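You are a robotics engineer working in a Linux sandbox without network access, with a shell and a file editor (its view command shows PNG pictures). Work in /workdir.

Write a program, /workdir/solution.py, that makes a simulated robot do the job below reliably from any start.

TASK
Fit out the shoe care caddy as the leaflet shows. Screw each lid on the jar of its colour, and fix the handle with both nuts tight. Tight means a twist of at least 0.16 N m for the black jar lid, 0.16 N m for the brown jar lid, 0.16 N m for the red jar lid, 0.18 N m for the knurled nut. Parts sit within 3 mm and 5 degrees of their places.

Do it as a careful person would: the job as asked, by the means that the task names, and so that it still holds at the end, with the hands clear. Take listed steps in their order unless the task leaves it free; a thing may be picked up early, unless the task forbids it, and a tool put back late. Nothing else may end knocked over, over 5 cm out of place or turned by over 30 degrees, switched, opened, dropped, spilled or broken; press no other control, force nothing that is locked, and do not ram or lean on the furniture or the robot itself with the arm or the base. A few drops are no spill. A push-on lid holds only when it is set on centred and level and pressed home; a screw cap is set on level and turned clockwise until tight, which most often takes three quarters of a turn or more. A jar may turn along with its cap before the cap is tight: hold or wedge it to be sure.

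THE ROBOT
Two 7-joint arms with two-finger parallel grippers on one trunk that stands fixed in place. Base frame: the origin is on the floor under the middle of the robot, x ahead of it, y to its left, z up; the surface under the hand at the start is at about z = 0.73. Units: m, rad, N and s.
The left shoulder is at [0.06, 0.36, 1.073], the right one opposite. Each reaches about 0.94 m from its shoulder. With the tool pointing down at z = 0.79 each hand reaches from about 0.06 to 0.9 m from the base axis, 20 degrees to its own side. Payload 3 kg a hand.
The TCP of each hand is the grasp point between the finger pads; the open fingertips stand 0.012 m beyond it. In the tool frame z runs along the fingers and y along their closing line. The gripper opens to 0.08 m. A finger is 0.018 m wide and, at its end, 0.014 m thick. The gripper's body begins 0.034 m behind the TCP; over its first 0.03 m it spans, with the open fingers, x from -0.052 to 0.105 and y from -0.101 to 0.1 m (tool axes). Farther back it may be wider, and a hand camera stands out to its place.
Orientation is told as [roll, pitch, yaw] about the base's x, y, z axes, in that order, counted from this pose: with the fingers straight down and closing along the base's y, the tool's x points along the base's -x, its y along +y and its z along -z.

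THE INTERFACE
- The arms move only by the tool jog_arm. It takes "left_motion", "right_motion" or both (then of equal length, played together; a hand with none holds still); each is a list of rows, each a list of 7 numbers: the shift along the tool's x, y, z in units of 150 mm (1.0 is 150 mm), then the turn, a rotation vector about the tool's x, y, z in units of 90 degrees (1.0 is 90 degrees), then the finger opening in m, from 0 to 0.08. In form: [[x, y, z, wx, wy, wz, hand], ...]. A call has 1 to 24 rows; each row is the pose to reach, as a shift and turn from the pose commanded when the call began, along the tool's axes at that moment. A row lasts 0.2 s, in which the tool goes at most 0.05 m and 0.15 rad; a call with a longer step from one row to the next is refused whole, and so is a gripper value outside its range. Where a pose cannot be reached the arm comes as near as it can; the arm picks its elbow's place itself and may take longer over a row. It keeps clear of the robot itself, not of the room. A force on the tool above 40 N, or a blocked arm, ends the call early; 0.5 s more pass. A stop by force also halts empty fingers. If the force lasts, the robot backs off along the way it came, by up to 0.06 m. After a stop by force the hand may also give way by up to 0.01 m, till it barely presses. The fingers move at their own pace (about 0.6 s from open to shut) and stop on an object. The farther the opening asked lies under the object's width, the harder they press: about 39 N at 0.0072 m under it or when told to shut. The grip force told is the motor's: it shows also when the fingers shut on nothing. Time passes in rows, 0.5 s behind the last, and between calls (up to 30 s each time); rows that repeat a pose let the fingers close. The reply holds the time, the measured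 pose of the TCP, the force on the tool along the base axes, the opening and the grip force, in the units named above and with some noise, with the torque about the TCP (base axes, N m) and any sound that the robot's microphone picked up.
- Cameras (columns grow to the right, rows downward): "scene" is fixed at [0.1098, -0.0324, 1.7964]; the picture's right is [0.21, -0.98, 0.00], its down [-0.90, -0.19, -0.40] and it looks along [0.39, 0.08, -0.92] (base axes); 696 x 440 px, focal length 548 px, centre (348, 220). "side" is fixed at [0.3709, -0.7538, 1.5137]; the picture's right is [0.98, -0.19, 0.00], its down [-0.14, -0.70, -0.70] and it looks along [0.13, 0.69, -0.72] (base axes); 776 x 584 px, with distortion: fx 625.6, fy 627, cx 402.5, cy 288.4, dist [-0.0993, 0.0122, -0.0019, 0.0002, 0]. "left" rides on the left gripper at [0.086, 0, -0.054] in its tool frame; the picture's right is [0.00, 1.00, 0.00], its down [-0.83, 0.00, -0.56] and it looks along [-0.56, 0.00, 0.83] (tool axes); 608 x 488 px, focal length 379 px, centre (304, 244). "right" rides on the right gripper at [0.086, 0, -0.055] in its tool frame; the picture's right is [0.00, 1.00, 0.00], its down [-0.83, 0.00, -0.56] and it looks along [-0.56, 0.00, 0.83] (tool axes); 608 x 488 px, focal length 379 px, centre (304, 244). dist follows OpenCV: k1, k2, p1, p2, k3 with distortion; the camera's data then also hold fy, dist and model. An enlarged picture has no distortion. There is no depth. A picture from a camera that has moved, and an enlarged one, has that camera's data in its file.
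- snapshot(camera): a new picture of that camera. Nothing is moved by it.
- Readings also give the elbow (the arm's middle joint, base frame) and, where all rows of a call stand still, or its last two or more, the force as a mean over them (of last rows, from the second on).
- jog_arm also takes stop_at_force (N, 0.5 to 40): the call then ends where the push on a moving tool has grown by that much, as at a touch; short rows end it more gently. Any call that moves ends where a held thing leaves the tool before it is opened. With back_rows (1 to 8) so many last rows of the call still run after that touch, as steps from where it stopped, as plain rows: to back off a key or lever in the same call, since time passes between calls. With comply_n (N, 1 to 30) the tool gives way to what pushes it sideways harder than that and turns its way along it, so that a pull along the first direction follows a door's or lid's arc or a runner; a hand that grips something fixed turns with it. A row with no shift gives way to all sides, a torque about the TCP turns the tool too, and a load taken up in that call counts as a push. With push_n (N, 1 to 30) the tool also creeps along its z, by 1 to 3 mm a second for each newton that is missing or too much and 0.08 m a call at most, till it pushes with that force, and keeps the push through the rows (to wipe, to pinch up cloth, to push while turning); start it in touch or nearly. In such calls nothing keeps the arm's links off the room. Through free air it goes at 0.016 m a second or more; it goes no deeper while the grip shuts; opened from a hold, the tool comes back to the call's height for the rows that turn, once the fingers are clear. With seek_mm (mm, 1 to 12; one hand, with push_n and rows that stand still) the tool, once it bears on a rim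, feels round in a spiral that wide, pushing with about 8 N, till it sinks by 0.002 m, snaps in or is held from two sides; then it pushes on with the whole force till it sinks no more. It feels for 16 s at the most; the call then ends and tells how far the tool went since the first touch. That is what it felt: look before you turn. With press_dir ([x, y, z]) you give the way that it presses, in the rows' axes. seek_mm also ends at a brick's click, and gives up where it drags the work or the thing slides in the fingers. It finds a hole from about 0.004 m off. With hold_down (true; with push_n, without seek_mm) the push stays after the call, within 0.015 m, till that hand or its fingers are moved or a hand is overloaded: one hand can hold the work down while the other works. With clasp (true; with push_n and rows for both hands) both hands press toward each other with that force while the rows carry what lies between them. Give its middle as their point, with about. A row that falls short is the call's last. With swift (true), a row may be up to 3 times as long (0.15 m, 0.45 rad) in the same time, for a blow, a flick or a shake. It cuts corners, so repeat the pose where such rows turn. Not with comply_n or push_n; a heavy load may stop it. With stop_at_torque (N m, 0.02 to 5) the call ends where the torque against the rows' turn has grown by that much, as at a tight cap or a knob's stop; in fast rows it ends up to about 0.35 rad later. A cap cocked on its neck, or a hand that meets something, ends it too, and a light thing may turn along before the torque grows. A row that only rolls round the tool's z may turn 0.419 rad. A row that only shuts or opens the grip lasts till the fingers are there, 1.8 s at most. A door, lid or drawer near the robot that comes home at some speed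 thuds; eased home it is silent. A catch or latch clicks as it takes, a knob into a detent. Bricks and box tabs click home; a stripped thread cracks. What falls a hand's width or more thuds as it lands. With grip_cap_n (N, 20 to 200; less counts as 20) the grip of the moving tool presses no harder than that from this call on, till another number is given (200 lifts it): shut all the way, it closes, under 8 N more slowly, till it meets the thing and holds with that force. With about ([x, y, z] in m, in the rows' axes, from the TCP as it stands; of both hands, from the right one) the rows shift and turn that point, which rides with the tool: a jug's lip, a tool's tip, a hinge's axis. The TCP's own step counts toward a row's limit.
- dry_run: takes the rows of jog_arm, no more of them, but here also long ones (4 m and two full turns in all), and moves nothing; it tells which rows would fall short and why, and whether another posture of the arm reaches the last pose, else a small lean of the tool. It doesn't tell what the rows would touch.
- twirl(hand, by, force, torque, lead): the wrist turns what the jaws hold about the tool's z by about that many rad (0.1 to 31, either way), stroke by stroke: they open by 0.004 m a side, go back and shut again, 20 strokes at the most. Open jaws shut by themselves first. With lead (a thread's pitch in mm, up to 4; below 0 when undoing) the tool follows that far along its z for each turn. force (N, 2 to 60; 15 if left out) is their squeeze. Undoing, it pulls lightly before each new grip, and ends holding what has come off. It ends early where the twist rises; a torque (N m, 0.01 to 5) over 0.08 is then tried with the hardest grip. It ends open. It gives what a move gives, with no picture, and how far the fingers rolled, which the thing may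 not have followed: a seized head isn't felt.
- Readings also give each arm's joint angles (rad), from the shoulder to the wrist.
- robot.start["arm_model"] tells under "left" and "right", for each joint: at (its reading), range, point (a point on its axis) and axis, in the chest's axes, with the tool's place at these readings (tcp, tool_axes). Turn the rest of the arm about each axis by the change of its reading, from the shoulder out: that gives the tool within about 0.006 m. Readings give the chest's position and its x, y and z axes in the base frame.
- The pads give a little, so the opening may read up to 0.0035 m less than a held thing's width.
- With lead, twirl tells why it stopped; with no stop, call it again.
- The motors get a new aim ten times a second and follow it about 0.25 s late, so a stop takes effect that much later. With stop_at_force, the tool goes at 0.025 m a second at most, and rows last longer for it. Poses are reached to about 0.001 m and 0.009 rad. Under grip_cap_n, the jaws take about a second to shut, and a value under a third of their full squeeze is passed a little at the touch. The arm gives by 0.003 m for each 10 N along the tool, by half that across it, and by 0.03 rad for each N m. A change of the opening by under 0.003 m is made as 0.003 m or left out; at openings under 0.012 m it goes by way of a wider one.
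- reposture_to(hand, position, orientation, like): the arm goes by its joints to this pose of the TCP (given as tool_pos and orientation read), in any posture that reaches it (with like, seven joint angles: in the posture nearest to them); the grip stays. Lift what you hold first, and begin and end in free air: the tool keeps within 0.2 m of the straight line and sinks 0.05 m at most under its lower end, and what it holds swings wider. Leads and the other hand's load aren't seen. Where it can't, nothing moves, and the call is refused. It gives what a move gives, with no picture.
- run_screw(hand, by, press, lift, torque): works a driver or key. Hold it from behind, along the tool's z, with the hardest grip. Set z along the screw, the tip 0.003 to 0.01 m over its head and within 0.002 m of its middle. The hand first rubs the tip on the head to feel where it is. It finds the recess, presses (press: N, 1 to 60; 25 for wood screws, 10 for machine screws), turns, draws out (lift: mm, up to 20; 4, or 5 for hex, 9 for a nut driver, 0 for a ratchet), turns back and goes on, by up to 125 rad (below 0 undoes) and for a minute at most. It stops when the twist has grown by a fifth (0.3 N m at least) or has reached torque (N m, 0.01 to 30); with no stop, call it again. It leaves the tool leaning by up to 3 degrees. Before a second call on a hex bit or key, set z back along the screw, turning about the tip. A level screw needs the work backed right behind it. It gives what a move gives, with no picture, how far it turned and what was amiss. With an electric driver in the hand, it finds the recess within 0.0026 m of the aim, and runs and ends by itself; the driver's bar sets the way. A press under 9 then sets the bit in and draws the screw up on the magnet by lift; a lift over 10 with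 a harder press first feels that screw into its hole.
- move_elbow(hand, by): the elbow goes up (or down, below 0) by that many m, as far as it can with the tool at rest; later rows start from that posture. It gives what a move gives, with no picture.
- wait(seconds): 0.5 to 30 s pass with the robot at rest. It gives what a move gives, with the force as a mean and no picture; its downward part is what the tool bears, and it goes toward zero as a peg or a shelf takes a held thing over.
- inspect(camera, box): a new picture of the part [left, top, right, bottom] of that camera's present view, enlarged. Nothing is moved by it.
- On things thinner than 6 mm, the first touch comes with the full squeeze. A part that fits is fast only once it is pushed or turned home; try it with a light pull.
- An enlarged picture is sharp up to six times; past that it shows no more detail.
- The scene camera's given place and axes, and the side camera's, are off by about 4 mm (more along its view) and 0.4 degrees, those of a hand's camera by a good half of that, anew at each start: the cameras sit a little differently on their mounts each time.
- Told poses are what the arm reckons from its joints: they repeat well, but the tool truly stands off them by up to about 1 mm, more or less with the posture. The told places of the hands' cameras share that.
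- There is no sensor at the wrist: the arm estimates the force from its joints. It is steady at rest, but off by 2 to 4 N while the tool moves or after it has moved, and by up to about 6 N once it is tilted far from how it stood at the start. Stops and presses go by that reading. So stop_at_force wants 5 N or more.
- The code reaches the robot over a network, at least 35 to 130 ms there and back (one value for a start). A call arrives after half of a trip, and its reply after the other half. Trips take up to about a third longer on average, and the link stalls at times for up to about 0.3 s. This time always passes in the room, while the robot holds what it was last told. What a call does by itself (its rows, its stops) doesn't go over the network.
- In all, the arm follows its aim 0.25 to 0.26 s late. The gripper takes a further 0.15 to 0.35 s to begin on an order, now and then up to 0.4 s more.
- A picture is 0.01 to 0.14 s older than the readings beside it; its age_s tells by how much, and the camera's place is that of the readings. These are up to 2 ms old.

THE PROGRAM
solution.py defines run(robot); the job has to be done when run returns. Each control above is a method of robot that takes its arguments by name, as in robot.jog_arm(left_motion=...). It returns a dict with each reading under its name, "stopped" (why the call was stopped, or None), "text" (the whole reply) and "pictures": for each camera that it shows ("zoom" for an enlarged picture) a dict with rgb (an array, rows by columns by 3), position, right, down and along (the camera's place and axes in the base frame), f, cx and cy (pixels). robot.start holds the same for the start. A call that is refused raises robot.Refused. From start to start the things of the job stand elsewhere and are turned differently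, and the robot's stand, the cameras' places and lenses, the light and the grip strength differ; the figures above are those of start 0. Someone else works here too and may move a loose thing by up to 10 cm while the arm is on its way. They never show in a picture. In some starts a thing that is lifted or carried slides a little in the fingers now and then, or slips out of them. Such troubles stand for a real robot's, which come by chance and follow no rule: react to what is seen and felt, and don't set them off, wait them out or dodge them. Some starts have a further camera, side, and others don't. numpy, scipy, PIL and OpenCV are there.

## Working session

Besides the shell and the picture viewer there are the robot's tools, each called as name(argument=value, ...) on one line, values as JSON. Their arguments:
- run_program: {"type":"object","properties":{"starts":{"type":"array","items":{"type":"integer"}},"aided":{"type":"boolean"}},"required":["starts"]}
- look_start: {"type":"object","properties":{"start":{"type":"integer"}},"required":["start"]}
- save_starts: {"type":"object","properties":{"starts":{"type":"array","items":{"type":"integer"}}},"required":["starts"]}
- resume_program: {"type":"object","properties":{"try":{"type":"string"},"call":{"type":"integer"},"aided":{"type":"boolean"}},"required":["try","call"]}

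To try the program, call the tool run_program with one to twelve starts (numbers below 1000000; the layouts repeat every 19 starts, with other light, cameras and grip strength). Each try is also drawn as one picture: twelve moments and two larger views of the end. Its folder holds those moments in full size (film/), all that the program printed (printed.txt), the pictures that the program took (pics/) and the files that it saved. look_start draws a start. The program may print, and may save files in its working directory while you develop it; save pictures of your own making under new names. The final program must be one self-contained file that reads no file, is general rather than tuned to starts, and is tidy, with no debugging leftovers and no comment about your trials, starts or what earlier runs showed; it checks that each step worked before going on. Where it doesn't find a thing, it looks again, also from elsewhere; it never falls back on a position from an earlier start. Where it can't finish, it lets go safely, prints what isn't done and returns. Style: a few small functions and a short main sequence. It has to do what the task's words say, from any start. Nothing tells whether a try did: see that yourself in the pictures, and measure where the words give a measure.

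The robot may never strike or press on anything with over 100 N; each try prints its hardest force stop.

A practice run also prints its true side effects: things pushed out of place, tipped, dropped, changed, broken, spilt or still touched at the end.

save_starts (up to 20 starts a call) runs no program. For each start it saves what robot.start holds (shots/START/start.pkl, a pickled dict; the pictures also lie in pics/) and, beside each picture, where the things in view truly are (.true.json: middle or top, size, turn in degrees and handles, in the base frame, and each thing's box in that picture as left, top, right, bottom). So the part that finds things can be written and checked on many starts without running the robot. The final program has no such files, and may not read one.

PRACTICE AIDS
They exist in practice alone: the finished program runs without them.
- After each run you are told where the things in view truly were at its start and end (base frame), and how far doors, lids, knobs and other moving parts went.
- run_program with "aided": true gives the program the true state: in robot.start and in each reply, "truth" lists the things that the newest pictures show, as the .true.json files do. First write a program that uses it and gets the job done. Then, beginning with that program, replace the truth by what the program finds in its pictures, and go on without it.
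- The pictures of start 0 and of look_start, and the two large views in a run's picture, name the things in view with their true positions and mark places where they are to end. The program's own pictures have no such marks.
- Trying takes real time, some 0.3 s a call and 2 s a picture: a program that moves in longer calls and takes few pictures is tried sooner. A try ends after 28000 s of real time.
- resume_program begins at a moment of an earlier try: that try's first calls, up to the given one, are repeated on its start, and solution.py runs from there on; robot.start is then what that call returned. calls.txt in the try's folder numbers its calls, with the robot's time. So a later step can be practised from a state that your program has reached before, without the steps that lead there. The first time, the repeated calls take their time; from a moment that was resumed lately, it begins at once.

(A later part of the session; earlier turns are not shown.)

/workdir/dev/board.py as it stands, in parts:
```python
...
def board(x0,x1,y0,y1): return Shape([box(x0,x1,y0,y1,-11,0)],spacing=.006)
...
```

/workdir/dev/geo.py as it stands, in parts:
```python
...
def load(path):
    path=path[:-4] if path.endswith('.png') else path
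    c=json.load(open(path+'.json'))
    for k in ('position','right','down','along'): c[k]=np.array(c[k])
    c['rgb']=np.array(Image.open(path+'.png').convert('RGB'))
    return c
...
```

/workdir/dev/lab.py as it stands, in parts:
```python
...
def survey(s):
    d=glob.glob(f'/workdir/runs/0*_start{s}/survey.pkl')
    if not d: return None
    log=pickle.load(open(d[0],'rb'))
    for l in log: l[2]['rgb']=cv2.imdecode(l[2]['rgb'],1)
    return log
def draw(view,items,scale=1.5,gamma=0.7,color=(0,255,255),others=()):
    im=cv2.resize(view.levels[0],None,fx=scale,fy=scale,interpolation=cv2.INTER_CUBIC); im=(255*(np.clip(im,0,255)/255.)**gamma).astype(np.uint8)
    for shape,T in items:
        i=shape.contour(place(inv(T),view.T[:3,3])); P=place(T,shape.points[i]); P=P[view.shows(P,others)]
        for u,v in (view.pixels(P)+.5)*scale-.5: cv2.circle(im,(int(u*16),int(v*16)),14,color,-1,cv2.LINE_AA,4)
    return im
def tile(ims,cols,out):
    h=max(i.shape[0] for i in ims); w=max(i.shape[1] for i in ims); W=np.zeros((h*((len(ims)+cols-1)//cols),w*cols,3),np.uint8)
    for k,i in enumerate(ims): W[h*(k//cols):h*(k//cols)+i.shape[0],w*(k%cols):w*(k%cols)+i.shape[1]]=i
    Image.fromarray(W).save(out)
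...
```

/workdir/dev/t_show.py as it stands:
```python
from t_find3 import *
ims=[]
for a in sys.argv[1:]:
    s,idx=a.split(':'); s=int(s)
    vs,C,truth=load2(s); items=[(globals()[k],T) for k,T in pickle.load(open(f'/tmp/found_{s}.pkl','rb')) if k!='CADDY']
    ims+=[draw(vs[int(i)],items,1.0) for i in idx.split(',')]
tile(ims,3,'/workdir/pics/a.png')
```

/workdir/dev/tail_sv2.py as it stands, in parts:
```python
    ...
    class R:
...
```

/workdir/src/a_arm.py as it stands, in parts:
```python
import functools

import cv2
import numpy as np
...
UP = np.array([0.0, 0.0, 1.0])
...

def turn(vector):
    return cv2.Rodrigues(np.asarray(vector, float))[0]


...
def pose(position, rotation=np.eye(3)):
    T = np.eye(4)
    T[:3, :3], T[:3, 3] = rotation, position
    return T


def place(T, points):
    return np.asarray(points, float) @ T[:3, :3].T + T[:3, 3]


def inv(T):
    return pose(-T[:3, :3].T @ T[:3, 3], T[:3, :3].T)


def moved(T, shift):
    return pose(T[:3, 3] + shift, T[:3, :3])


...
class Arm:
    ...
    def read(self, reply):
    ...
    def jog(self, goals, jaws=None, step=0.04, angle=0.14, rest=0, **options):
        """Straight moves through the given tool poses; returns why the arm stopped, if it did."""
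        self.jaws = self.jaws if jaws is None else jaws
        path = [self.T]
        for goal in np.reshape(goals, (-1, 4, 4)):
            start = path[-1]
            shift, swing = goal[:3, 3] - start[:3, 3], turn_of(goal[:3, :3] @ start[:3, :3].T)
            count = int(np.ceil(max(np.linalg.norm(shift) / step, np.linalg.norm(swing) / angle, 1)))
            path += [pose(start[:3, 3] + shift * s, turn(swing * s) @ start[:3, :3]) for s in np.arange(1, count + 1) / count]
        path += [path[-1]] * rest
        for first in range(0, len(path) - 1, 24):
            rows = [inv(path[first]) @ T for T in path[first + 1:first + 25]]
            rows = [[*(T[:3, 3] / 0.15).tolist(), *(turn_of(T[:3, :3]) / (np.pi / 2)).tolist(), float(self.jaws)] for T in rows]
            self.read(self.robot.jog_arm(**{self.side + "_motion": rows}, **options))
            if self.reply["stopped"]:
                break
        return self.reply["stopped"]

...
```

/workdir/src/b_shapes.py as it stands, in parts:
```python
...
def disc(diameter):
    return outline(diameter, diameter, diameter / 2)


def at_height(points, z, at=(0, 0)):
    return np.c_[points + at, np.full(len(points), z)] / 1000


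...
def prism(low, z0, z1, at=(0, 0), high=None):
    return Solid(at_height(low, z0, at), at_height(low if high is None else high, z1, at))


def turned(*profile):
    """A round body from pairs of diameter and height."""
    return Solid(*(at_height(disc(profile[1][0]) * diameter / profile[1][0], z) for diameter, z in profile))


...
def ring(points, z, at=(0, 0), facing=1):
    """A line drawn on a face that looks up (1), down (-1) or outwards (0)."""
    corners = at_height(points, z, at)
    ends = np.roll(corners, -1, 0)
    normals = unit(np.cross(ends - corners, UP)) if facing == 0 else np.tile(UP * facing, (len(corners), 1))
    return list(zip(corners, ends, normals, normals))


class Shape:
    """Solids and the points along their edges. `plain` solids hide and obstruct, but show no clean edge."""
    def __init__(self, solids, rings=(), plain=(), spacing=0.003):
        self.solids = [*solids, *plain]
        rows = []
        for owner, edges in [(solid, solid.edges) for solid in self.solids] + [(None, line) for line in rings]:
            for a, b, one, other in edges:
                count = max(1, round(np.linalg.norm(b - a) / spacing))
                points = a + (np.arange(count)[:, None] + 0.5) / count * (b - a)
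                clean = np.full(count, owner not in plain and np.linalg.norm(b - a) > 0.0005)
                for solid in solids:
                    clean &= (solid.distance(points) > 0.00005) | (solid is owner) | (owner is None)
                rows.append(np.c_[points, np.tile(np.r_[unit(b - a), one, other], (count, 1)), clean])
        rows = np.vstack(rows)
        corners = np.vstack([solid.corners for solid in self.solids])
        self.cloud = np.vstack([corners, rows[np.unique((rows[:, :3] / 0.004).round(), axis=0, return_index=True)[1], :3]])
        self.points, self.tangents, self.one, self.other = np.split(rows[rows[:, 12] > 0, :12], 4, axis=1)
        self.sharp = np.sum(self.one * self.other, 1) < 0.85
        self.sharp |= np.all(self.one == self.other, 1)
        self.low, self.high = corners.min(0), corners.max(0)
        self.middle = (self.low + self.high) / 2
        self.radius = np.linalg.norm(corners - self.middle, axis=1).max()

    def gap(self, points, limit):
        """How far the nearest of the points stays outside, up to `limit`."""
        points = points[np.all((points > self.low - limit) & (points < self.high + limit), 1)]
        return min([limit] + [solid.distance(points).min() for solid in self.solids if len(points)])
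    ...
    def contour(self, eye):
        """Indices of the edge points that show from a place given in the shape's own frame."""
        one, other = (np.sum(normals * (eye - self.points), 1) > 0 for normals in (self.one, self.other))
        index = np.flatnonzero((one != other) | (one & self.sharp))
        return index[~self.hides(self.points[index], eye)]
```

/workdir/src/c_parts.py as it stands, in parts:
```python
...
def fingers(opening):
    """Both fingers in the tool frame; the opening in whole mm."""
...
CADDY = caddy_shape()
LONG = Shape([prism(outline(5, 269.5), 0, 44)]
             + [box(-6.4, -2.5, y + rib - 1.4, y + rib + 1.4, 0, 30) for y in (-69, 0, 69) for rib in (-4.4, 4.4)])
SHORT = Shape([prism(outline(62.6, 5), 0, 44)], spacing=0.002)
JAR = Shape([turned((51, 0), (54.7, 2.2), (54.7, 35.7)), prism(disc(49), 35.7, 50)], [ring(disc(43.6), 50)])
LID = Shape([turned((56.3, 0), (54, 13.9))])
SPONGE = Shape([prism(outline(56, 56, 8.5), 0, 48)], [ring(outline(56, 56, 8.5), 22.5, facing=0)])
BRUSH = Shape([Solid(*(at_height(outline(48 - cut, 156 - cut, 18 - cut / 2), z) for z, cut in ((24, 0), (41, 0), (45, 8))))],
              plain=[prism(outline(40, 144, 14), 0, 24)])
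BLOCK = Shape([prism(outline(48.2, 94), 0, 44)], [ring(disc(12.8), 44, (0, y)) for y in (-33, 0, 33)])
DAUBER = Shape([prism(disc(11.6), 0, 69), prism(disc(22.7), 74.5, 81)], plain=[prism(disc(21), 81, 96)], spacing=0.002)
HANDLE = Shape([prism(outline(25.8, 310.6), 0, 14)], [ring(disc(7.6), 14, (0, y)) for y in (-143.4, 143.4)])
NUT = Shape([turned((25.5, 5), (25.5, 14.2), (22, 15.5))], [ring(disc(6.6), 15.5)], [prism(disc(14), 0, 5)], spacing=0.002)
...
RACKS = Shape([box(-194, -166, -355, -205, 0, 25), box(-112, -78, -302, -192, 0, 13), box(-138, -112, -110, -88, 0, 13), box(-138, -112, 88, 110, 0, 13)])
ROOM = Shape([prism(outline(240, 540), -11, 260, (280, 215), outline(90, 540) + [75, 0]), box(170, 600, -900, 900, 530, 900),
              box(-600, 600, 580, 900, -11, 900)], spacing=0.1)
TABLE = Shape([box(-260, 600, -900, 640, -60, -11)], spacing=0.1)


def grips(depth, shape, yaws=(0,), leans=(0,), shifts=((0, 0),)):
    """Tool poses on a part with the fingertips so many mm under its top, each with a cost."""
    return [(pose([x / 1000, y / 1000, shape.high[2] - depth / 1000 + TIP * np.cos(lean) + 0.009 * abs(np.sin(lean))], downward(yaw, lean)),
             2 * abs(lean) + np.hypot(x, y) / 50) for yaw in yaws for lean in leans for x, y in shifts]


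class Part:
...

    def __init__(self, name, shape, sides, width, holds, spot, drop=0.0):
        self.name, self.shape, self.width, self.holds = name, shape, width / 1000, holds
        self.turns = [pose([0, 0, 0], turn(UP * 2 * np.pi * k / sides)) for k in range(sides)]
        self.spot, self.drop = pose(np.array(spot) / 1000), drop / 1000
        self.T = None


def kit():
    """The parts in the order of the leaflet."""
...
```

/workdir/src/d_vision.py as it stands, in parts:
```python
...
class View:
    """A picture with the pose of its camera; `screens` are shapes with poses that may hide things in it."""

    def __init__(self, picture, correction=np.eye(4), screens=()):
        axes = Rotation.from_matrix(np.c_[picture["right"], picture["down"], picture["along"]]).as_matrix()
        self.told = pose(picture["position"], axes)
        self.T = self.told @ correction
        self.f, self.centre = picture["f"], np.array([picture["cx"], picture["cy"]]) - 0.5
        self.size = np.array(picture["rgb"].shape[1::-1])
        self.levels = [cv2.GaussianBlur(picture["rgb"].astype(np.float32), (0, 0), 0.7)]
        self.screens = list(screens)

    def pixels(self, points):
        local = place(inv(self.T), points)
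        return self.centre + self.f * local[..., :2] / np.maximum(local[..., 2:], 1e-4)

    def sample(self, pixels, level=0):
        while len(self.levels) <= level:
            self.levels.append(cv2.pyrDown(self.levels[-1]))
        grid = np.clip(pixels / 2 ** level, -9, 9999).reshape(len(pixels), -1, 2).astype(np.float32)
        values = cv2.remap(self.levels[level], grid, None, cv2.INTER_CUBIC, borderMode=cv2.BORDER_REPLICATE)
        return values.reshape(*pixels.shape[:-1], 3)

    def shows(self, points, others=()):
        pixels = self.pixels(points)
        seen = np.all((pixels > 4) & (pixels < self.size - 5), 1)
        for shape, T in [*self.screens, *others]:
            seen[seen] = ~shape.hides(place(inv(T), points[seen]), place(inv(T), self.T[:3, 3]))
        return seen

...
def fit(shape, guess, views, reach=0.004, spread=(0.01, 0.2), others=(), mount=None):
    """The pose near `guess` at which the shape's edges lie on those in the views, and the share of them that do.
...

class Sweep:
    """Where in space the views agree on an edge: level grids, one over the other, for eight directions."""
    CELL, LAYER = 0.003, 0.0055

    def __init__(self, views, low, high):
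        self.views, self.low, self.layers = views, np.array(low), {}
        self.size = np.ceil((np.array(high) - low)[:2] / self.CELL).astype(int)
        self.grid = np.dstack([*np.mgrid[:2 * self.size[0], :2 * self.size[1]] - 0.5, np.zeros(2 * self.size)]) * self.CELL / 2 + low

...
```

```bash
cd /workdir && python3 - <<'E'
p='src/d_vision.py'; s=open(p).read()
s=s[:s.index('class Sweep')].rstrip()+'\n'
s=s.replace('''    def __init__(self, picture, correction=np.eye(4), screens=()):
''','''    def __init__(self, picture, correction=np.eye(4), screens=(), wood=(0, 0)):
''').replace('''        self.screens = list(screens)
''','''        self.screens, self.wood = list(screens), wood
''').replace('''    def shows(self, points, others=()):
''','''    def tints(self, points):
        """Log ratios of red and of blue to green, less those of the wooden board."""
        logs = np.log(np.maximum(self.sample(self.pixels(points)), 0) + 4)
        return logs[..., ::2] - logs[..., 1:2] - np.float32(self.wood)

    def shows(self, points, others=()):
''')
open(p,'w').write(s)
p='src/c_parts.py'; s=open(p).read()
s=s.replace('''    def __init__(self, name, shape, sides, width, holds, spot, drop=0.0):
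        self.name, self.shape, self.width, self.holds = name, shape, width / 1000, holds
''','''    def __init__(self, name, shape, sides, width, holds, spot, drop=0.0):
        self.name, self.shape, self.width, self.holds = name, shape, width / 1000, holds
        self.tint = TINTS.get(name.split()[0])
''').replace('''def grips(''','''TINTS = {"black": (-0.15, 0.28), "brown": (0.25, -0.02), "red": (0.85, 0.35), "sponge": (-0.7, 0.87), "nut": (0.08, -0.8)}


def grips(''').replace('spacing=0.1)\n\n\nTINTS','spacing=0.1)\nTINTS')
open(p,'w').write(s)
E
cat > src/f_find.py <<'E'


# ---------------------------------------------------------------- finding things

def likeness(tints, tint):
    return np.exp(-np.sum((tints - np.float32(tint)) ** 2, -1) / (2 * 0.25 ** 2))


class Sweep:
    """What the views agree on in space: level grids, one over the other, of edges in eight directions and of tints."""
    CELL, LAYER, RIM = 0.003, 0.0055, 64

    def __init__(self, views, low, high):
        self.views, self.low, self.layers = views, np.array(low), {}
        self.size = np.ceil((np.array(high) - low)[:2] / self.CELL).astype(int)
        self.grid = np.dstack([*np.mgrid[:2 * self.size[0], :2 * self.size[1]] - 0.5, np.zeros(2 * self.size)]) * self.CELL / 2 + low

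    def layer(self, number):
        if number not in self.layers:
            points, total, count = self.grid + UP * number * self.LAYER, 0, 0.3
            for view in self.views:
                coarse = points[4::8, 4::8]
                seen = view.shows(coarse.reshape(-1, 3)).reshape(coarse.shape[:2]).astype(np.float32)
                seen, tints = cv2.resize(cv2.erode(seen, None), self.size[::-1]), view.tints(points[::2, ::2])
                total = total + seen * np.array([*self.directions(view, points), *(likeness(tints, tint) for tint in TINTS.values())])
                count = count + seen
            self.layers[number] = np.pad(total / np.maximum(count, 2.3), ((0, 0), (self.RIM,) * 2, (self.RIM,) * 2))
        return self.layers[number]

    @staticmethod
    def directions(view, points):
        image = np.log(np.maximum(view.sample(view.pixels(points)), 0) + 15)
        dx, dy = cv2.Sobel(image, -1, 0, 1), cv2.Sobel(image, -1, 1, 0)
        a, b = np.einsum("ijk,ijk->ij", dx - dy, dx + dy), 2 * np.einsum("ijk,ijk->ij", dx, dy)
        power = np.hypot(a, b) + 1e-6
        strength = power / (power + 0.12) * np.sqrt(power / cv2.dilate(power, np.ones((3, 3))))
        maps = [strength * np.maximum(-(a * np.cos(angle) + b * np.sin(angle)) / power, 0) ** 2 for angle in np.arange(8, dtype=np.float32) * np.pi / 4]
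        maps = np.array([cv2.dilate(one, np.ones((4, 4)))[1::2, 1::2] for one in maps])
        return maps - maps.mean(0)

    def evidence(self, shape, T, tint):
        """The cells that speak for a shape at this pose: where they lie, in which of the grids, and their weights."""
        index = shape.contour(place(inv(T), T[:3, 3] + UP))
        index = index[np.abs(shape.tangents[index] @ T[2, :3]) < 0.6]
        index = index[::1 + len(index) // 80]
        tangents = shape.tangents[index] @ T[:3, :3].T
        grids = np.round(np.arctan2(tangents[:, 1], tangents[:, 0]) * 8 / np.pi).astype(int) % 8
        votes = [(point, grid, 1 / len(index)) for point, grid in zip(shape.points[index], grids)]
        votes += [(point, 8 + list(TINTS.values()).index(tint), 0.03) for point in shape.crown if tint]
        return [(np.round(place(T, point) / [self.CELL, self.CELL, self.LAYER]).astype(int), grid, weight) for point, grid, weight in votes]

    def search(self, shape, rotations, floors, tint=None):
        """Poses for a shape, likeliest first, that is turned in one of these ways and lies on one of these layers."""
        poses = [pose([*-(R @ shape.middle)[:2], -(shape.cloud @ R[2]).min()], R) for R in rotations]
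        best, which = np.full(self.size, -1.0, np.float32), np.zeros((*self.size, 2), int)
        for number, T in enumerate(poses):
            votes = self.evidence(shape, T, tint)
            for floor in floors:
                score = np.zeros(self.size, np.float32)
                for (x, y, z), grid, weight in votes:
                    score += weight * self.layer(z + floor)[grid, x + self.RIM:, y + self.RIM:][:self.size[0], :self.size[1]]
                which[score > best], best = (number, floor), np.maximum(best, score)
        peaks = np.argwhere(best == cv2.dilate(best, np.ones((5, 5))))
        return [moved(poses[which[x, y, 0]], self.low + [x * self.CELL, y * self.CELL, which[x, y, 1] * self.LAYER])
                for x, y in peaks[np.argsort(-best[tuple(peaks.T)])[:80]]]


def overlap(shape, T, others, depth):
    """Whether the shape at this pose would reach so deep into one of the others."""
    for other, S in others:
        if np.linalg.norm(place(S, other.middle) - place(T, shape.middle)) < other.radius + shape.radius:
            mine, theirs = place(inv(S) @ T, np.vstack([shape.cloud, shape.core])), place(inv(T) @ S, np.vstack([other.cloud, other.core]))
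            if min(other.gap(mine, 0.03), shape.gap(theirs, 0.03)) < -depth:
                return True
    return False


def about(point, vector):
    """The motion that turns things about a point."""
    return pose(point - turn(vector) @ point, turn(vector))


def headings(part, tilts):
    """Ways that a part may be turned: tilted by each of these vectors, then all round the vertical."""
    rotations = []
    for tilt in tilts:
        sides = len(part.turns) if abs(turn(tilt)[2, 2]) > 0.99 else 1
        count = int(np.ceil(2 * np.pi * part.shape.radius / 0.008 / sides))
        rotations += [turn(UP * 2 * np.pi / sides * k / count) @ turn(tilt) for k in range(count)]
    return rotations


def judge(part, guess, views, others):
    """The part's pose near a guess, and how well its edges and its colour bear that out (0 to 1)."""
    T, share = fit(part.shape, guess, views, 0.005, (0.01, 0.25), others)
    crown = place(T, part.shape.crown)
    tints = [view.tints(crown[view.shows(crown, others)]) for view in views if view.shows(crown, others).any()]
    match = 1.0 if not part.tint or T[2, 2] < 0 else likeness(np.median(np.vstack(tints), 0), part.tint) if tints else 0.0
    return 0.0 if overlap(part.shape, T, others, 0.003) else share * (0.6 + 0.4 * min(2 * match, 1)), T


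def climb(part, guess, views, others):
    """Judge a guess in the nearest views that show it; if it is nearly right, try it tilted this way and that."""
    middle = place(guess, part.shape.middle)
    views = sorted((view for view in views if view.shows(middle[None], others[:1])[0]), key=lambda view: np.linalg.norm(view.T[:3, 3] - middle))[:8]
    if len(views) < 2:
        return 0.0, guess
    best, before = judge(part, guess, views, others), 0.3
    while before + 0.02 < best[0] < 0.65:
        before, T = best
        tilts = 0.35 * np.array([[0, 0, 0], [1, 0, 0], [-1, 0, 0], [0, 1, 0], [0, -1, 0]])
        best = max([best] + [judge(part, about(place(T, part.shape.middle), tilt) @ T, views, others) for tilt in tilts], key=lambda found: found[0])
    return best


def locate(part, sweep, others):
    """The part's pose, or None: it is sought upright first, then tilted, then lying in any way and at any height."""
    axes = np.array([[1, 0, 0], [0, 1, 0], [-1, 0, 0], [0, -1, 0]])[:1 if len(part.turns) > 2 else 4 // len(part.turns)]
    stages = [([0], range(3)), ([0.3, 0.7], range(2)), ([0, 1.1, np.pi / 2, np.pi], range(13))]
    best = 0.0, None
    for angles, floors in stages:
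        tilts = [angle * axis for angle in angles for axis in (axes if angle else axes[:1])]
        guesses = sweep.search(part.shape, headings(part, tilts), floors, part.tint)
        for guess in itertools.islice((T for T in guesses if not overlap(part.shape, T, others, 0.005)), 5):
            best = max(best, climb(part, guess, sweep.views, others), key=lambda found: found[0])
            if best[0] > 0.7:
                break
        if best[0] > 0.58:
            break
    return best
E
python3 - <<'E'
p='/workdir/src/b_shapes.py'; s=open(p).read()
s=s.replace('''        self.radius = np.linalg.norm(corners - self.middle, axis=1).max()

    def gap''','''        self.radius = np.linalg.norm(corners - self.middle, axis=1).max()
        self.core = np.array([solid.middle for solid in self.solids])
        self.crown = at_height(disc(14), 1000 * self.high[2])[::2]

    def gap''')
open(p,'w').write(s)
p='/workdir/src/a_arm.py'; s=open(p).read()
s=s.replace('import functools\n','import functools\nimport itertools\n')
open(p,'w').write(s)
E
cat > dev/t_find4.py <<'E'
from lab import *
def load2(s):
    log,C=pickle.load(open(sorted(glob.glob(f'/workdir/runs/*_start{s}/sv2.pkl'))[-1],'rb')); vs=[]
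    for side,cal,c,T,corr in log:
        c['rgb']=cv2.imdecode(c['rgb'],1); v=View(c,corr,[(fingers(80),T)]); v.side,v.cal=side,cal; vs.append(v)
    grid=place(C,np.c_[np.mgrid[-.2:.1:.02,-.38:.38:.02].reshape(2,-1).T,np.zeros(len(np.mgrid[-.2:.1:.02,-.38:.38:.02].reshape(2,-1).T))])
    for sd in ('left','right'):
        mine=[v for v in vs if v.side==sd]; w=np.median(np.vstack([v.tints(grid[v.shows(grid,[(CADDY,C)])]) for v in mine if v.cal]),0)
        for v in mine: v.wood=w
    truth=json.load(open(f'/workdir/shots/{s%19}/pics/000_scene.true.json')); l=survey(s%19)
    return vs,C,(l[0][-1] if l else truth if isinstance(truth,list) else truth['things'])
def tname(p): 
    w=p.name.split()
    return lambda n: all(x in n for x in w) and ('lid' in n)==('lid' in w) and ('block' in n)==('block' in w)
if __name__=='__main__':
  for s in map(int,sys.argv[1:]):
    vs,C,truth=load2(s); t=time.time(); parts=kit()
    sw=Sweep(vs,C[:3,3]+[-.29,-.52,-.011],C[:3,3]+[.27,.53,0]); out=[]; known=[(CADDY,C)]
    for p in sorted(parts,key=lambda p:-p.shape.radius):
        t0=time.time(); share,T=locate(p,sw,known)
        d=[np.linalg.norm(place(T,p.shape.middle)-x['centre']) for x in truth if tname(p)(x['name'])]
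        out.append(''.join(w[:2] for w in p.name.split())+f" {share*100:.0f}"+('?' if not d else '' if min(d)<.004 else f'({min(d)*1000:.0f})')+(f't{np.degrees(np.arccos(T[2,2])):.0f}' if T[2,2]<.99 else '')+(f'[{time.time()-t0:.0f}s]' if time.time()-t0>3 else ''))
        if share>.5: known.append((p.shape,T)); p.T=T
    print(s,round(time.time()-t),'; '.join(out),flush=True)
    pickle.dump([(k,T) for sh,T in known for k in 'CADDY LONG SHORT JAR LID SPONGE BRUSH BLOCK DAUBER HANDLE NUT'.split() if globals()[k] is sh],open(f'/tmp/found_{s}.pkl','wb'))
E
cd dev; sed -i 's/t_find3/t_find4/' t_show.py; export OMP_NUM_THREADS=1; (python3 t_find4.py 20 29 30 31 > /tmp/a.txt 2>&1 &  python3 t_find4.py 32 37 26 23 > /tmp/b.txt 2>&1; wait); cat /tmp/a.txt /tmp/b.txt
```

```text
20 93 ha 74[4s]; lodi 63(8)t24[55s]; br 79; dabl 81; blda 62[4s]; brda 63[3s]; reda 59; sp 61t17[5s]; shdi 77(255); shdi 76(257); shdi 77(257); blja 67t19[11s]; brja 76; reja 76; blli 82; brli 83; reli 85?; nu 75?; nu 68?t51[5s]
29 118 ha 83[3s]; lodi 68(61)[18s]; br 90; dabl 87; blda 64[11s]; brda 65; reda 62; sp 67t15; shdi 56(225)t179[42s]; shdi 60(244)[10s]; shdi 62(242)[12s]; blja 64(5)t11[9s]; brja 78; reja 78; blli 83; brli 86; reli 85?; nu 76?; nu 69?
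30 49 ha 87[3s]; lodi 62[11s]; br 87; dabl 84; blda 62[12s]; brda 65[3s]; reda 63; sp 68t11; shdi 68(249)[3s]; shdi 68(244)[3s]; shdi 68(244)[4s]; blja 74; brja 77; reja 81; blli 85t14; brli 87; reli 86?; nu 73?; nu 77?
31 48 ha 95[3s]; lodi 85[8s]; br 88; dabl 89; blda 68[8s]; brda 68; reda 63; sp 69t11[4s]; shdi 70(244); shdi 70(244); shdi 70(244); blja 83t18; brja 82; reja 84; blli 87; brli 89; reli 90?; nu 82?; nu 48?[12s]
32 72 ha 87[4s]; lodi 65(9)t24[46s]; br 89; dabl 84; blda 64[4s]; brda 64[3s]; reda 66; sp 65[3s]; shdi 75(233); shdi 77(232); shdi 77(232); blja 78t12[4s]; brja 78; reja 82; blli 77; brli 82; reli 82?; nu 70?; nu 67?
37 112 ha 79[3s]; lodi 69[9s]; br 83; dabl 75; blda 62(718)t42[40s]; brda 59[8s]; reda 67; sp 55t15[14s]; shdi 62(170)[6s]; shdi 63(170)[6s]; shdi 63(170)[8s]; blja 76; brja 77; reja 76; blli 84t20; brli 77; reli 79?; nu 72?; nu 49?t40[12s]
26 80 ha 80[3s]; lodi 58(4)[10s]; br 88; dabl 86; blda 60[13s]; brda 57[33s]; reda 61; sp 73; shdi 70(232); shdi 71(232); shdi 71(232); blja 79; brja 80; reja 84; blli 72t14; brli 84; reli 73?t21; nu 76?; nu 67?[4s]
23 143 ha 74[3s]; lodi 59(9)t24[55s]; br 73; dabl 72; blda 59(761)t93[19s]; brda 55[13s]; reda 58[11s]; sp 55[16s]; shdi 69(243)[6s]; shdi 65(243)[8s]; shdi 70(242); blja 75t14[4s]; brja 78; reja 77; blli 86; brli 81; reli 83?; nu 73?; nu 68?
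```

```bash
cd /workdir && python3 - <<'E'
p='src/f_find.py'; s=open(p).read()
a=s.index('def overlap'); b=s.index('def about')
s=s[:a]+'''def overlap(shape, T, others, depth):
    """Whether the shape at this pose would reach so deep into one of the others, or to the core of either."""
    def enters(one, other, M):
        return other.gap(place(M, one.cloud), 0.001) < -depth or other.gap(place(M, one.core), 0.001) < 0

    return any(enters(shape, other, inv(S) @ T) or enters(other, shape, inv(T) @ S) for other, S in others
               if np.linalg.norm(place(S, other.middle) - place(T, shape.middle)) < other.radius + shape.radius)


'''+s[b:]
a=s.index('def judge')
s=s[:a]+'''def judge(part, guess, views, others):
    """How well edges and colour bear out the part near a guess (0 to 1; tilted counts less), and its pose."""
    T, share = fit(part.shape, guess, views, 0.005, (0.01, 0.25), others)
    crown = place(T, part.shape.crown)
    tints = [view.tints(crown[seen]) for view in views for seen in [view.shows(crown, others)] if seen.any()]
    match = 0.5 if not part.tint else likeness(np.median(np.vstack(tints), 0), part.tint) if tints else 0.2
    score = share * (0.6 + 0.8 * min(match, 0.5)) - min(3 * (1 - T[2, 2]), 0.05)
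    return 0.0 if overlap(part.shape, T, others, 0.003) else score, T


def climb(part, guess, views, others):
    """Judge a guess in the nearest views that show it; if it is nearly right, try it turned this way and that."""
    middle = place(guess, part.shape.middle)
    views = [view for view in views if view.shows(middle[None] + UP * 0.01, others[:1])[0]]
    views = sorted(views, key=lambda view: np.linalg.norm(view.T[:3, 3] - middle))[:10]
    best, before = judge(part, guess, views, others) if len(views) > 1 else (0.0, guess), 0.25
    while before + 0.02 < best[0] < 0.6:
        before, T = best
        tilts = 0.35 * np.array([[0, 0, 0], [1, 0, 0], [-1, 0, 0], [0, 1, 0], [0, -1, 0]])
        best = max([best] + [judge(part, about(place(T, part.shape.middle), tilt) @ T, views, others) for tilt in tilts], key=first)
    if len(part.turns) == 1 and best[0] > 0.4:
        best = max(best, judge(part, best[1] @ pose([0, 0, 0], turn(UP * np.pi)), views, others), key=first)
    return best


def locate(part, sweep, others):
    """The part's pose, or None: it is sought upright first, then tilted, then lying in any way and at any height."""
    axes = np.array([[1, 0, 0], [0, 1, 0], [-1, 0, 0], [0, -1, 0]])[:1 if len(part.turns) > 2 else 4 // len(part.turns)]
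    best = 0.0, None
    for angles, floors in (([0], range(3)), ([0.3, 0.7, 1.1], range(2)), ([0, 0.5, 1.1, np.pi / 2, np.pi], range(0, 13))):
        tilts = [angle * axis for angle in angles for axis in (axes if angle else axes[:1])]
        guesses = sweep.search(part.shape, headings(part, tilts), floors, part.tint)
        for guess in itertools.islice((T for T in guesses if not overlap(part.shape, T, others, 0.005)), 5):
            best = max(best, climb(part, guess, sweep.views, others), key=first)
            if best[0] > 0.65:
                break
        if best[0] > 0.52:
            break
    return best
'''
open(p,'w').write(s)
p='src/a_arm.py'; s=open(p).read()
s=s.replace('def turn(vector):','def first(items):\n    return items[0]\n\n\ndef turn(vector):')
s=s.replace('for first in range(0, len(path) - 1, 24):','for begin in range(0, len(path) - 1, 24):').replace('inv(path[first]) @ T for T in path[first + 1:first + 25]','inv(path[begin]) @ T for T in path[begin + 1:begin + 25]')
open(p,'w').write(s)
p='dev/t_find4.py'; s=open(p).read()
s=s.replace("[(fingers(80),T)])","[(fingers(80),T),(RACKS,C)])").replace("if T[2,2]<.99 else '')","if T[2,2]<.99 else '')+('FLIP' if p.shape is LONG and T[0,0]<0 else '')")
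open(p,'w').write(s)
E
cd dev; export OMP_NUM_THREADS=1; (python3 t_find4.py 20 29 30 31 > /tmp/a.txt 2>&1 &  python3 t_find4.py 32 37 26 23 > /tmp/b.txt 2>&1; wait); cat /tmp/a.txt /tmp/b.txt
```

```text
20 74 ha 76[4s]; lodi 67[13s]; br 79; dabl 81; blda 73[6s]; brda 75; reda 73; sp 56t17[7s]; shdi 69; shdi 74; shdi 78[13s]; blja 62t19[18s]; brja 76; reja 76; blli 82; brli 84; reli 86?; nu 75?; nu 63?t51[7s]
29 43 ha 82[4s]; lodi 78[14s]; br 90; dabl 86; blda 78[5s]; brda 79; reda 75; sp 63t15; shdi 78; shdi 75; shdi 79; blja 59(5)t10[8s]; brja 78; reja 80; blli 82; brli 83; reli 85?; nu 76?; nu 68?
30 24 ha 85[3s]; lodi 84[8s]; br 87; dabl 85; blda 74[4s]; brda 79; reda 74; sp 64t11; shdi 77; shdi 76; shdi 80; blja 74; brja 77; reja 81; blli 80t14; brli 87; reli 86?; nu 74?; nu 77?
31 60 ha 94[3s]; lodi 87[8s]; br 88; dabl 88; blda 82[5s]; brda 82; reda 77; sp 65t13; shdi 80; shdi 79; shdi 83[5s]; blja 66(121); brja 55(122)t18[13s]; reja 85; blli 87; brli 89; reli 90?; nu 82?; nu 52?t155[20s]
32 42 ha 82[4s]; lodi 76[13s]; br 89; dabl 84; blda 77[5s]; brda 78; reda 77; sp 62; shdi 75; shdi 79; shdi 85[3s]; blja 73t12[7s]; brja 78; reja 85; blli 80; brli 82; reli 82?; nu 66?; nu 70?
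37 88 ha 76[4s]; lodi 72[11s]; br 87; dabl 75; blda 67[5s]; brda 71; reda 78; sp 50t16[31s]; shdi 69[4s]; shdi 74[4s]; shdi 79[3s]; blja 76; brja 77; reja 76; blli 64t20[12s]; brli 75; reli 73?; nu 72?; nu 43?t36[11s]
26 39 ha 81[3s]; lodi 76[11s]; br 88; dabl 83; blda 69[4s]; brda 67; reda 75; sp 72; shdi 76; shdi 77; shdi 78[9s]; blja 79; brja 80; reja 83; blli 68t14; brli 79; reli 68?t21; nu 76?; nu 61?
23 69 ha 74[3s]; lodi 65[11s]; br 61[5s]; dabl 72; blda 66[6s]; brda 66; reda 69; sp 55[5s]; shdi 70[5s]; shdi 75[12s]; shdi 63[12s]; blja 70t14[4s]; brja 78; reja 77; blli 83; brli 80; reli 82?; nu 72?; nu 68?
```

```bash
cd /workdir/dev && cat > t_nut.py <<'E'
from t_find4 import *
ims=[]
for s,guess in ((37,(-.235,.35,0)),(31,(-.235,.28,0)),(20,(-.225,.38,0))):
    vs,C,truth=load2(s); P=place(C,guess); n=0
    items=[(NUT,T) for k,T in pickle.load(open(f'/tmp/found_{s}.pkl','rb')) if k=='NUT']
    for v in vs[15:]:
        u=v.pixels(P[None])[0]; im=np.zeros((360,360,3),np.uint8)
        if (u>0).all() and (u<v.size).all():
            im=cv2.getRectSubPix(draw(v,[],6),(360,360),tuple(map(float,(u+.5)*6)))
        ims.append(im)
tile(ims,5,'/workdir/pics/a.png')
E
python3 t_nut.py
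```

```text
(no output)
```

View /workdir/pics/a.png

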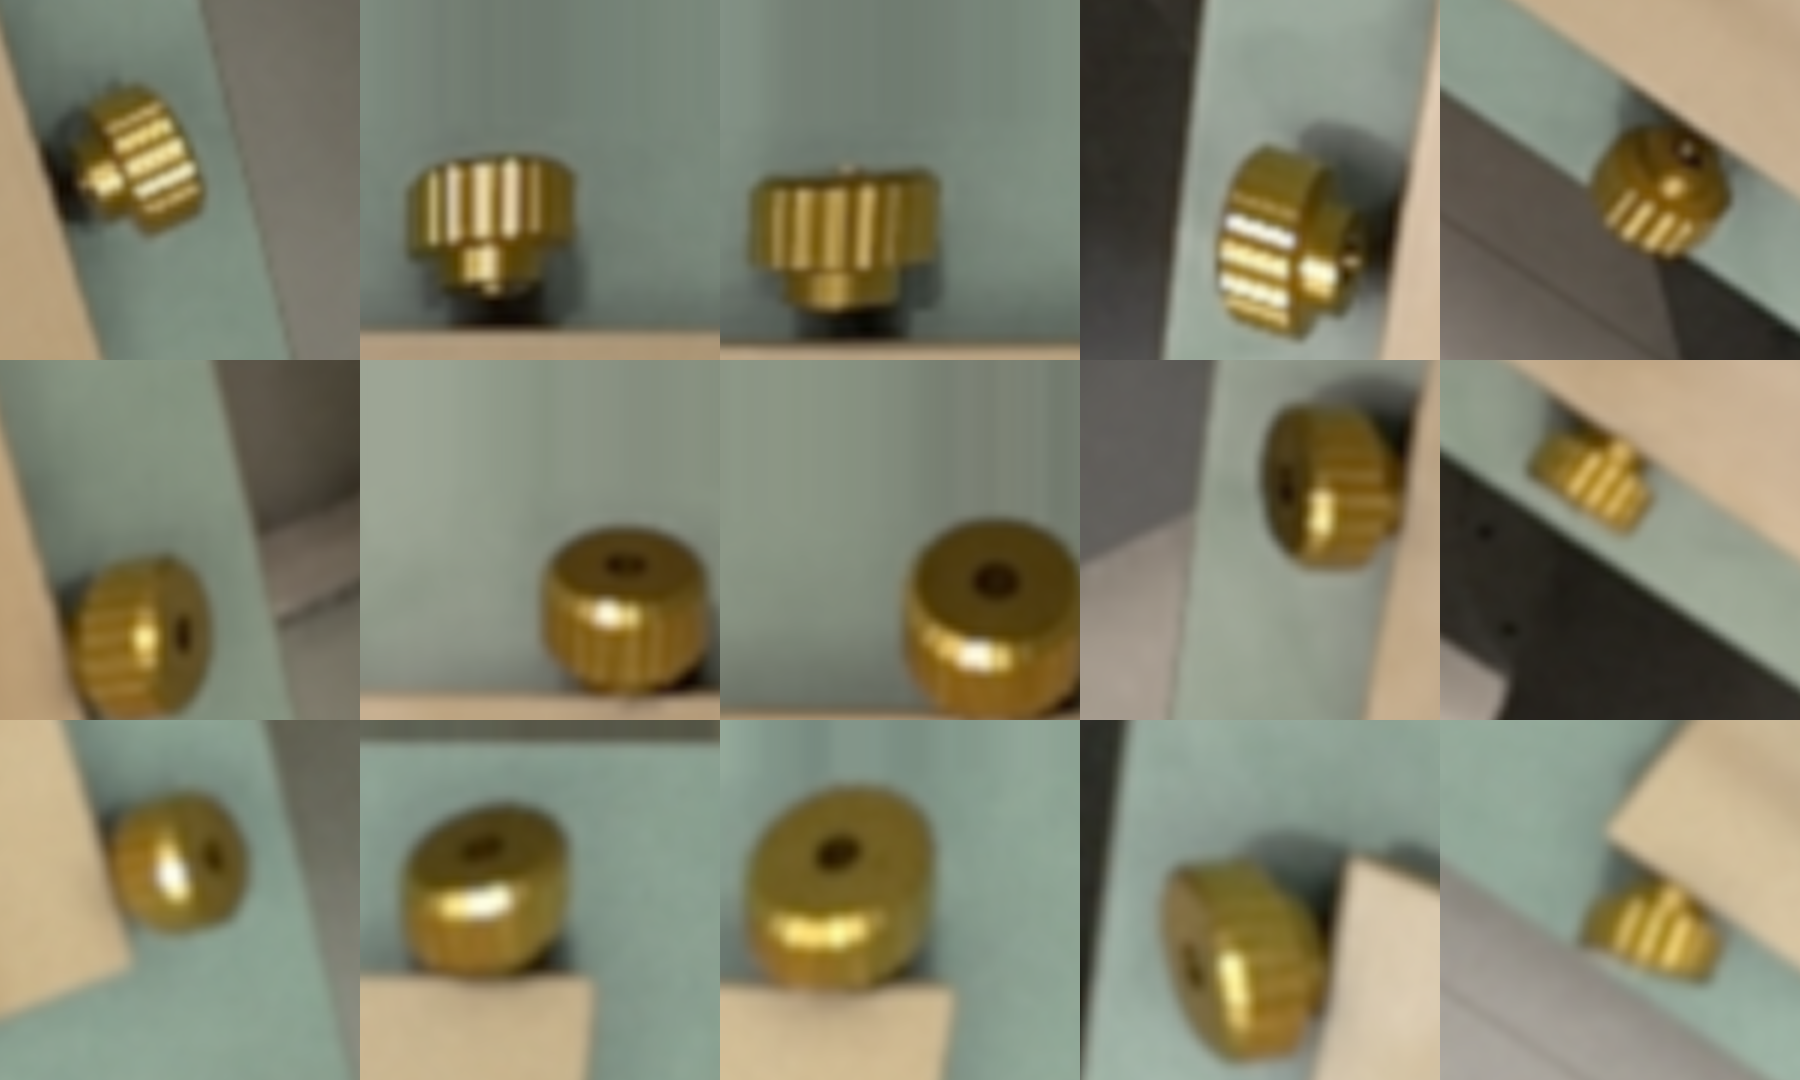

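```bash
cd /workdir/dev && cat lsq.py; cat > t_nut2.py <<'E'
from t_find4 import *
from scipy.optimize import minimize
def nut(D,d,h,H,c): return Shape([turned((D,h),(D,H-c),(D-2*c,H)),prism(disc(d),0,h)],[ring(disc(6),H),ring(disc(6),0,facing=-1)],spacing=.0015)
cases=[]
for s,guess,tilt in ((37,(-.222,.352,.002),1.57),(31,(-.221,.268,-.002),.9),(20,(-.219,.375,-.002),.9)):
    vs,C,truth=load2(s); vs=[v for v in vs[15:]]
    best=max(((fit(nut(25.5,15,5.5,18,1.5),pose(place(C,guess)+d,turn([0,-tilt,0])),vs,.005,(.01,.3))[::-1]) for d in np.mgrid[-1:2,-2:3,0:1].reshape(3,-1).T*.004),key=first)
    print(s,best[0],place(inv(C),best[1][:3,3]),best[1][:3,2]); cases.append((vs,best[1],C))
for s in (29,30,32):
    vs,C,truth=load2(s)
    for k,T in pickle.load(open(f'/tmp/found_{s}.pkl','rb')):
        if k=='NUT': cases.append((vs[15:],T,C))
p0=np.array([25.5,15,5.5,18,1.5])
for it in range(2):
  for i,vals in enumerate([(24.5,25,25.5,26),(14,14.7,15.4,16),(4.5,5,5.5,6,6.5),(15.5,16.5,17,17.5,18,18.5),(.7,1.2,1.7,2.2)]):
    r=[]
    for v in vals:
        p=p0.copy(); p[i]=v; sh=nut(*p); r.append(np.mean([fit(sh,T,vs,.002,(.01,.3))[1] for vs,T,C in cases[:3]]))
    p0[i]=vals[np.argmax(r)]; print(i,np.round(r,3),p0)
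sh=nut(*p0)
for vs,T,C in cases:
    T,s=fit(sh,T,vs,.002,(.01,.3)); print(round(s,2),'top',(place(inv(C)@T,[0,0,sh.high[2]])*1000).round(1),'low',(place(inv(C)@T,sh.cloud)[:,2].min()*1000).round(1),T[:3,2])
E
python3 t_nut2.py
```

```text
from lab import *
def lsq(name,make,par,T,vs,fixz=True,reaches=(.002,.0015,.001,.001,.0007,.0005,.0005),others=(),sig=2.0,quiet=False):
    par=dict(par); p0=dict(par); keys=list(par)
    for reach in reaches:
        sh=make(**par); D=[]
        for k in keys:
            for h in (.02,-.02,.005,-.005,.001):
                s2=make(**{**par,k:par[k]+h})
                if len(s2.points)==len(sh.points): D.append((s2.points-sh.points)/h); break
            else: D.append(0*sh.points)
        D=np.stack(D,-1); A=[];b=[];w=[]
        for v in vs:
            i=sh.contour(place(inv(T),v.T[:3,3])); i=i[v.shows(place(T,sh.points[i]),others)]
            if len(i)<6: continue
            P=place(T,sh.points[i]); pl,plain=v.edges(P,sh.tangents[i]@T[:3,:3].T,reach); pl=pl@v.T[:3,:3].T
            A.append(np.c_[pl,np.cross(P-T[:3,3],pl),np.einsum('ni,nik->nk',pl@T[:3,:3],D[i])]); b.append(np.sum(pl*(P-v.T[:3,3]),1))
            w.append(plain/np.hypot(.5*place(inv(v.T),P)[:,2]/v.f,.00012)**2)
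        A=np.vstack(A);b=np.hstack(b);w=np.hstack(w); x=np.zeros(A.shape[1])
        prior=np.r_[1e2,1e2,1e12 if fixz else 1e2,1e9,1e9,1,np.full(len(keys),1/sig**2)]; g=np.r_[np.zeros(6),[par[k]-p0[k] for k in keys]]
        for _ in range(8):
            r=b+A@x; ww=w/(1+(r/(.6*reach))**2)**2; H=A.T@(A*ww[:,None])+np.diag(prior); x=-np.linalg.solve(H,A.T@(ww*b)+prior*g)
        T=twist(T,x[:6]); par={k:par[k]+d for k,d in zip(keys,x[6:])}
    if not quiet: print(name,{k:round(float(v),2) for k,v in par.items()},T[:3,3],'med',round(np.median(abs(r))*1000,2))
    return par,T
37 0.5856839352604006 [-0.2202  0.3432  0.0002] [-0.9971 -0.0625  0.0429]
31 0.32312975595103766 [-0.2142  0.2676  0.0025] [-0.9428 -0.0048  0.3333]
20 0.653879889268923 [-0.2176  0.3745 -0.0055] [-0.7218 -0.2943  0.6263]
0 [0.522 0.526 0.522 0.506] [25.  15.   5.5 18.   1.5]
1 [0.528 0.526 0.524 0.524] [25.  14.   5.5 18.   1.5]
2 [0.51  0.519 0.528 0.536 0.548] [25.  14.   6.5 18.   1.5]
3 [0.524 0.564 0.573 0.56  0.548 0.523] [25.  14.   6.5 17.   1.5]
4 [0.55  0.567 0.574 0.563] [25.  14.   6.5 17.   1.7]
0 [0.565 0.574 0.569 0.564] [25.  14.   6.5 17.   1.7]
1 [0.574 0.576 0.574 0.572] [25.  14.7  6.5 17.   1.7]
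2 [0.566 0.578 0.568 0.579 0.576] [25.  14.7  6.  17.   1.7]
3 [0.553 0.582 0.579 0.559 0.541 0.522] [25.  14.7  6.  16.5  1.7]
4 [0.559 0.577 0.582 0.574] [25.  14.7  6.  16.5  1.7]
0.71 top [-235.9  342.4    1.6] low -10.9 [-0.9986 -0.0535 -0.002 ]
0.31 top [-229.4  267.9   10.7] low -4.5 [-0.9447 -0.0665  0.3212]
0.72 top [-230.6  369.3    5.9] low -10.4 [-0.7187 -0.2764  0.6381]
0.8 top [-189.4  230.1   15.9] low -0.9 [-0.0452 -0.0051  0.999 ]
0.76 top [-179.3  363.3   15.7] low -0.9 [ 0.0101 -0.01    0.9999]
0.73 top [-203.3  377.7   15.2] low -1.4 [-0.0114 -0.0074  0.9999]
0.77 top [-189.4  285.6   15.4] low -1.4 [-0.0324 -0.0063  0.9995]
0.85 top [-126.1  164.    15.6] low -1.2 [-0.0308 -0.0149  0.9994]
0.82 top [-212.   337.8   15.7] low -1.0 [-0.0284 -0.0143  0.9995]
```

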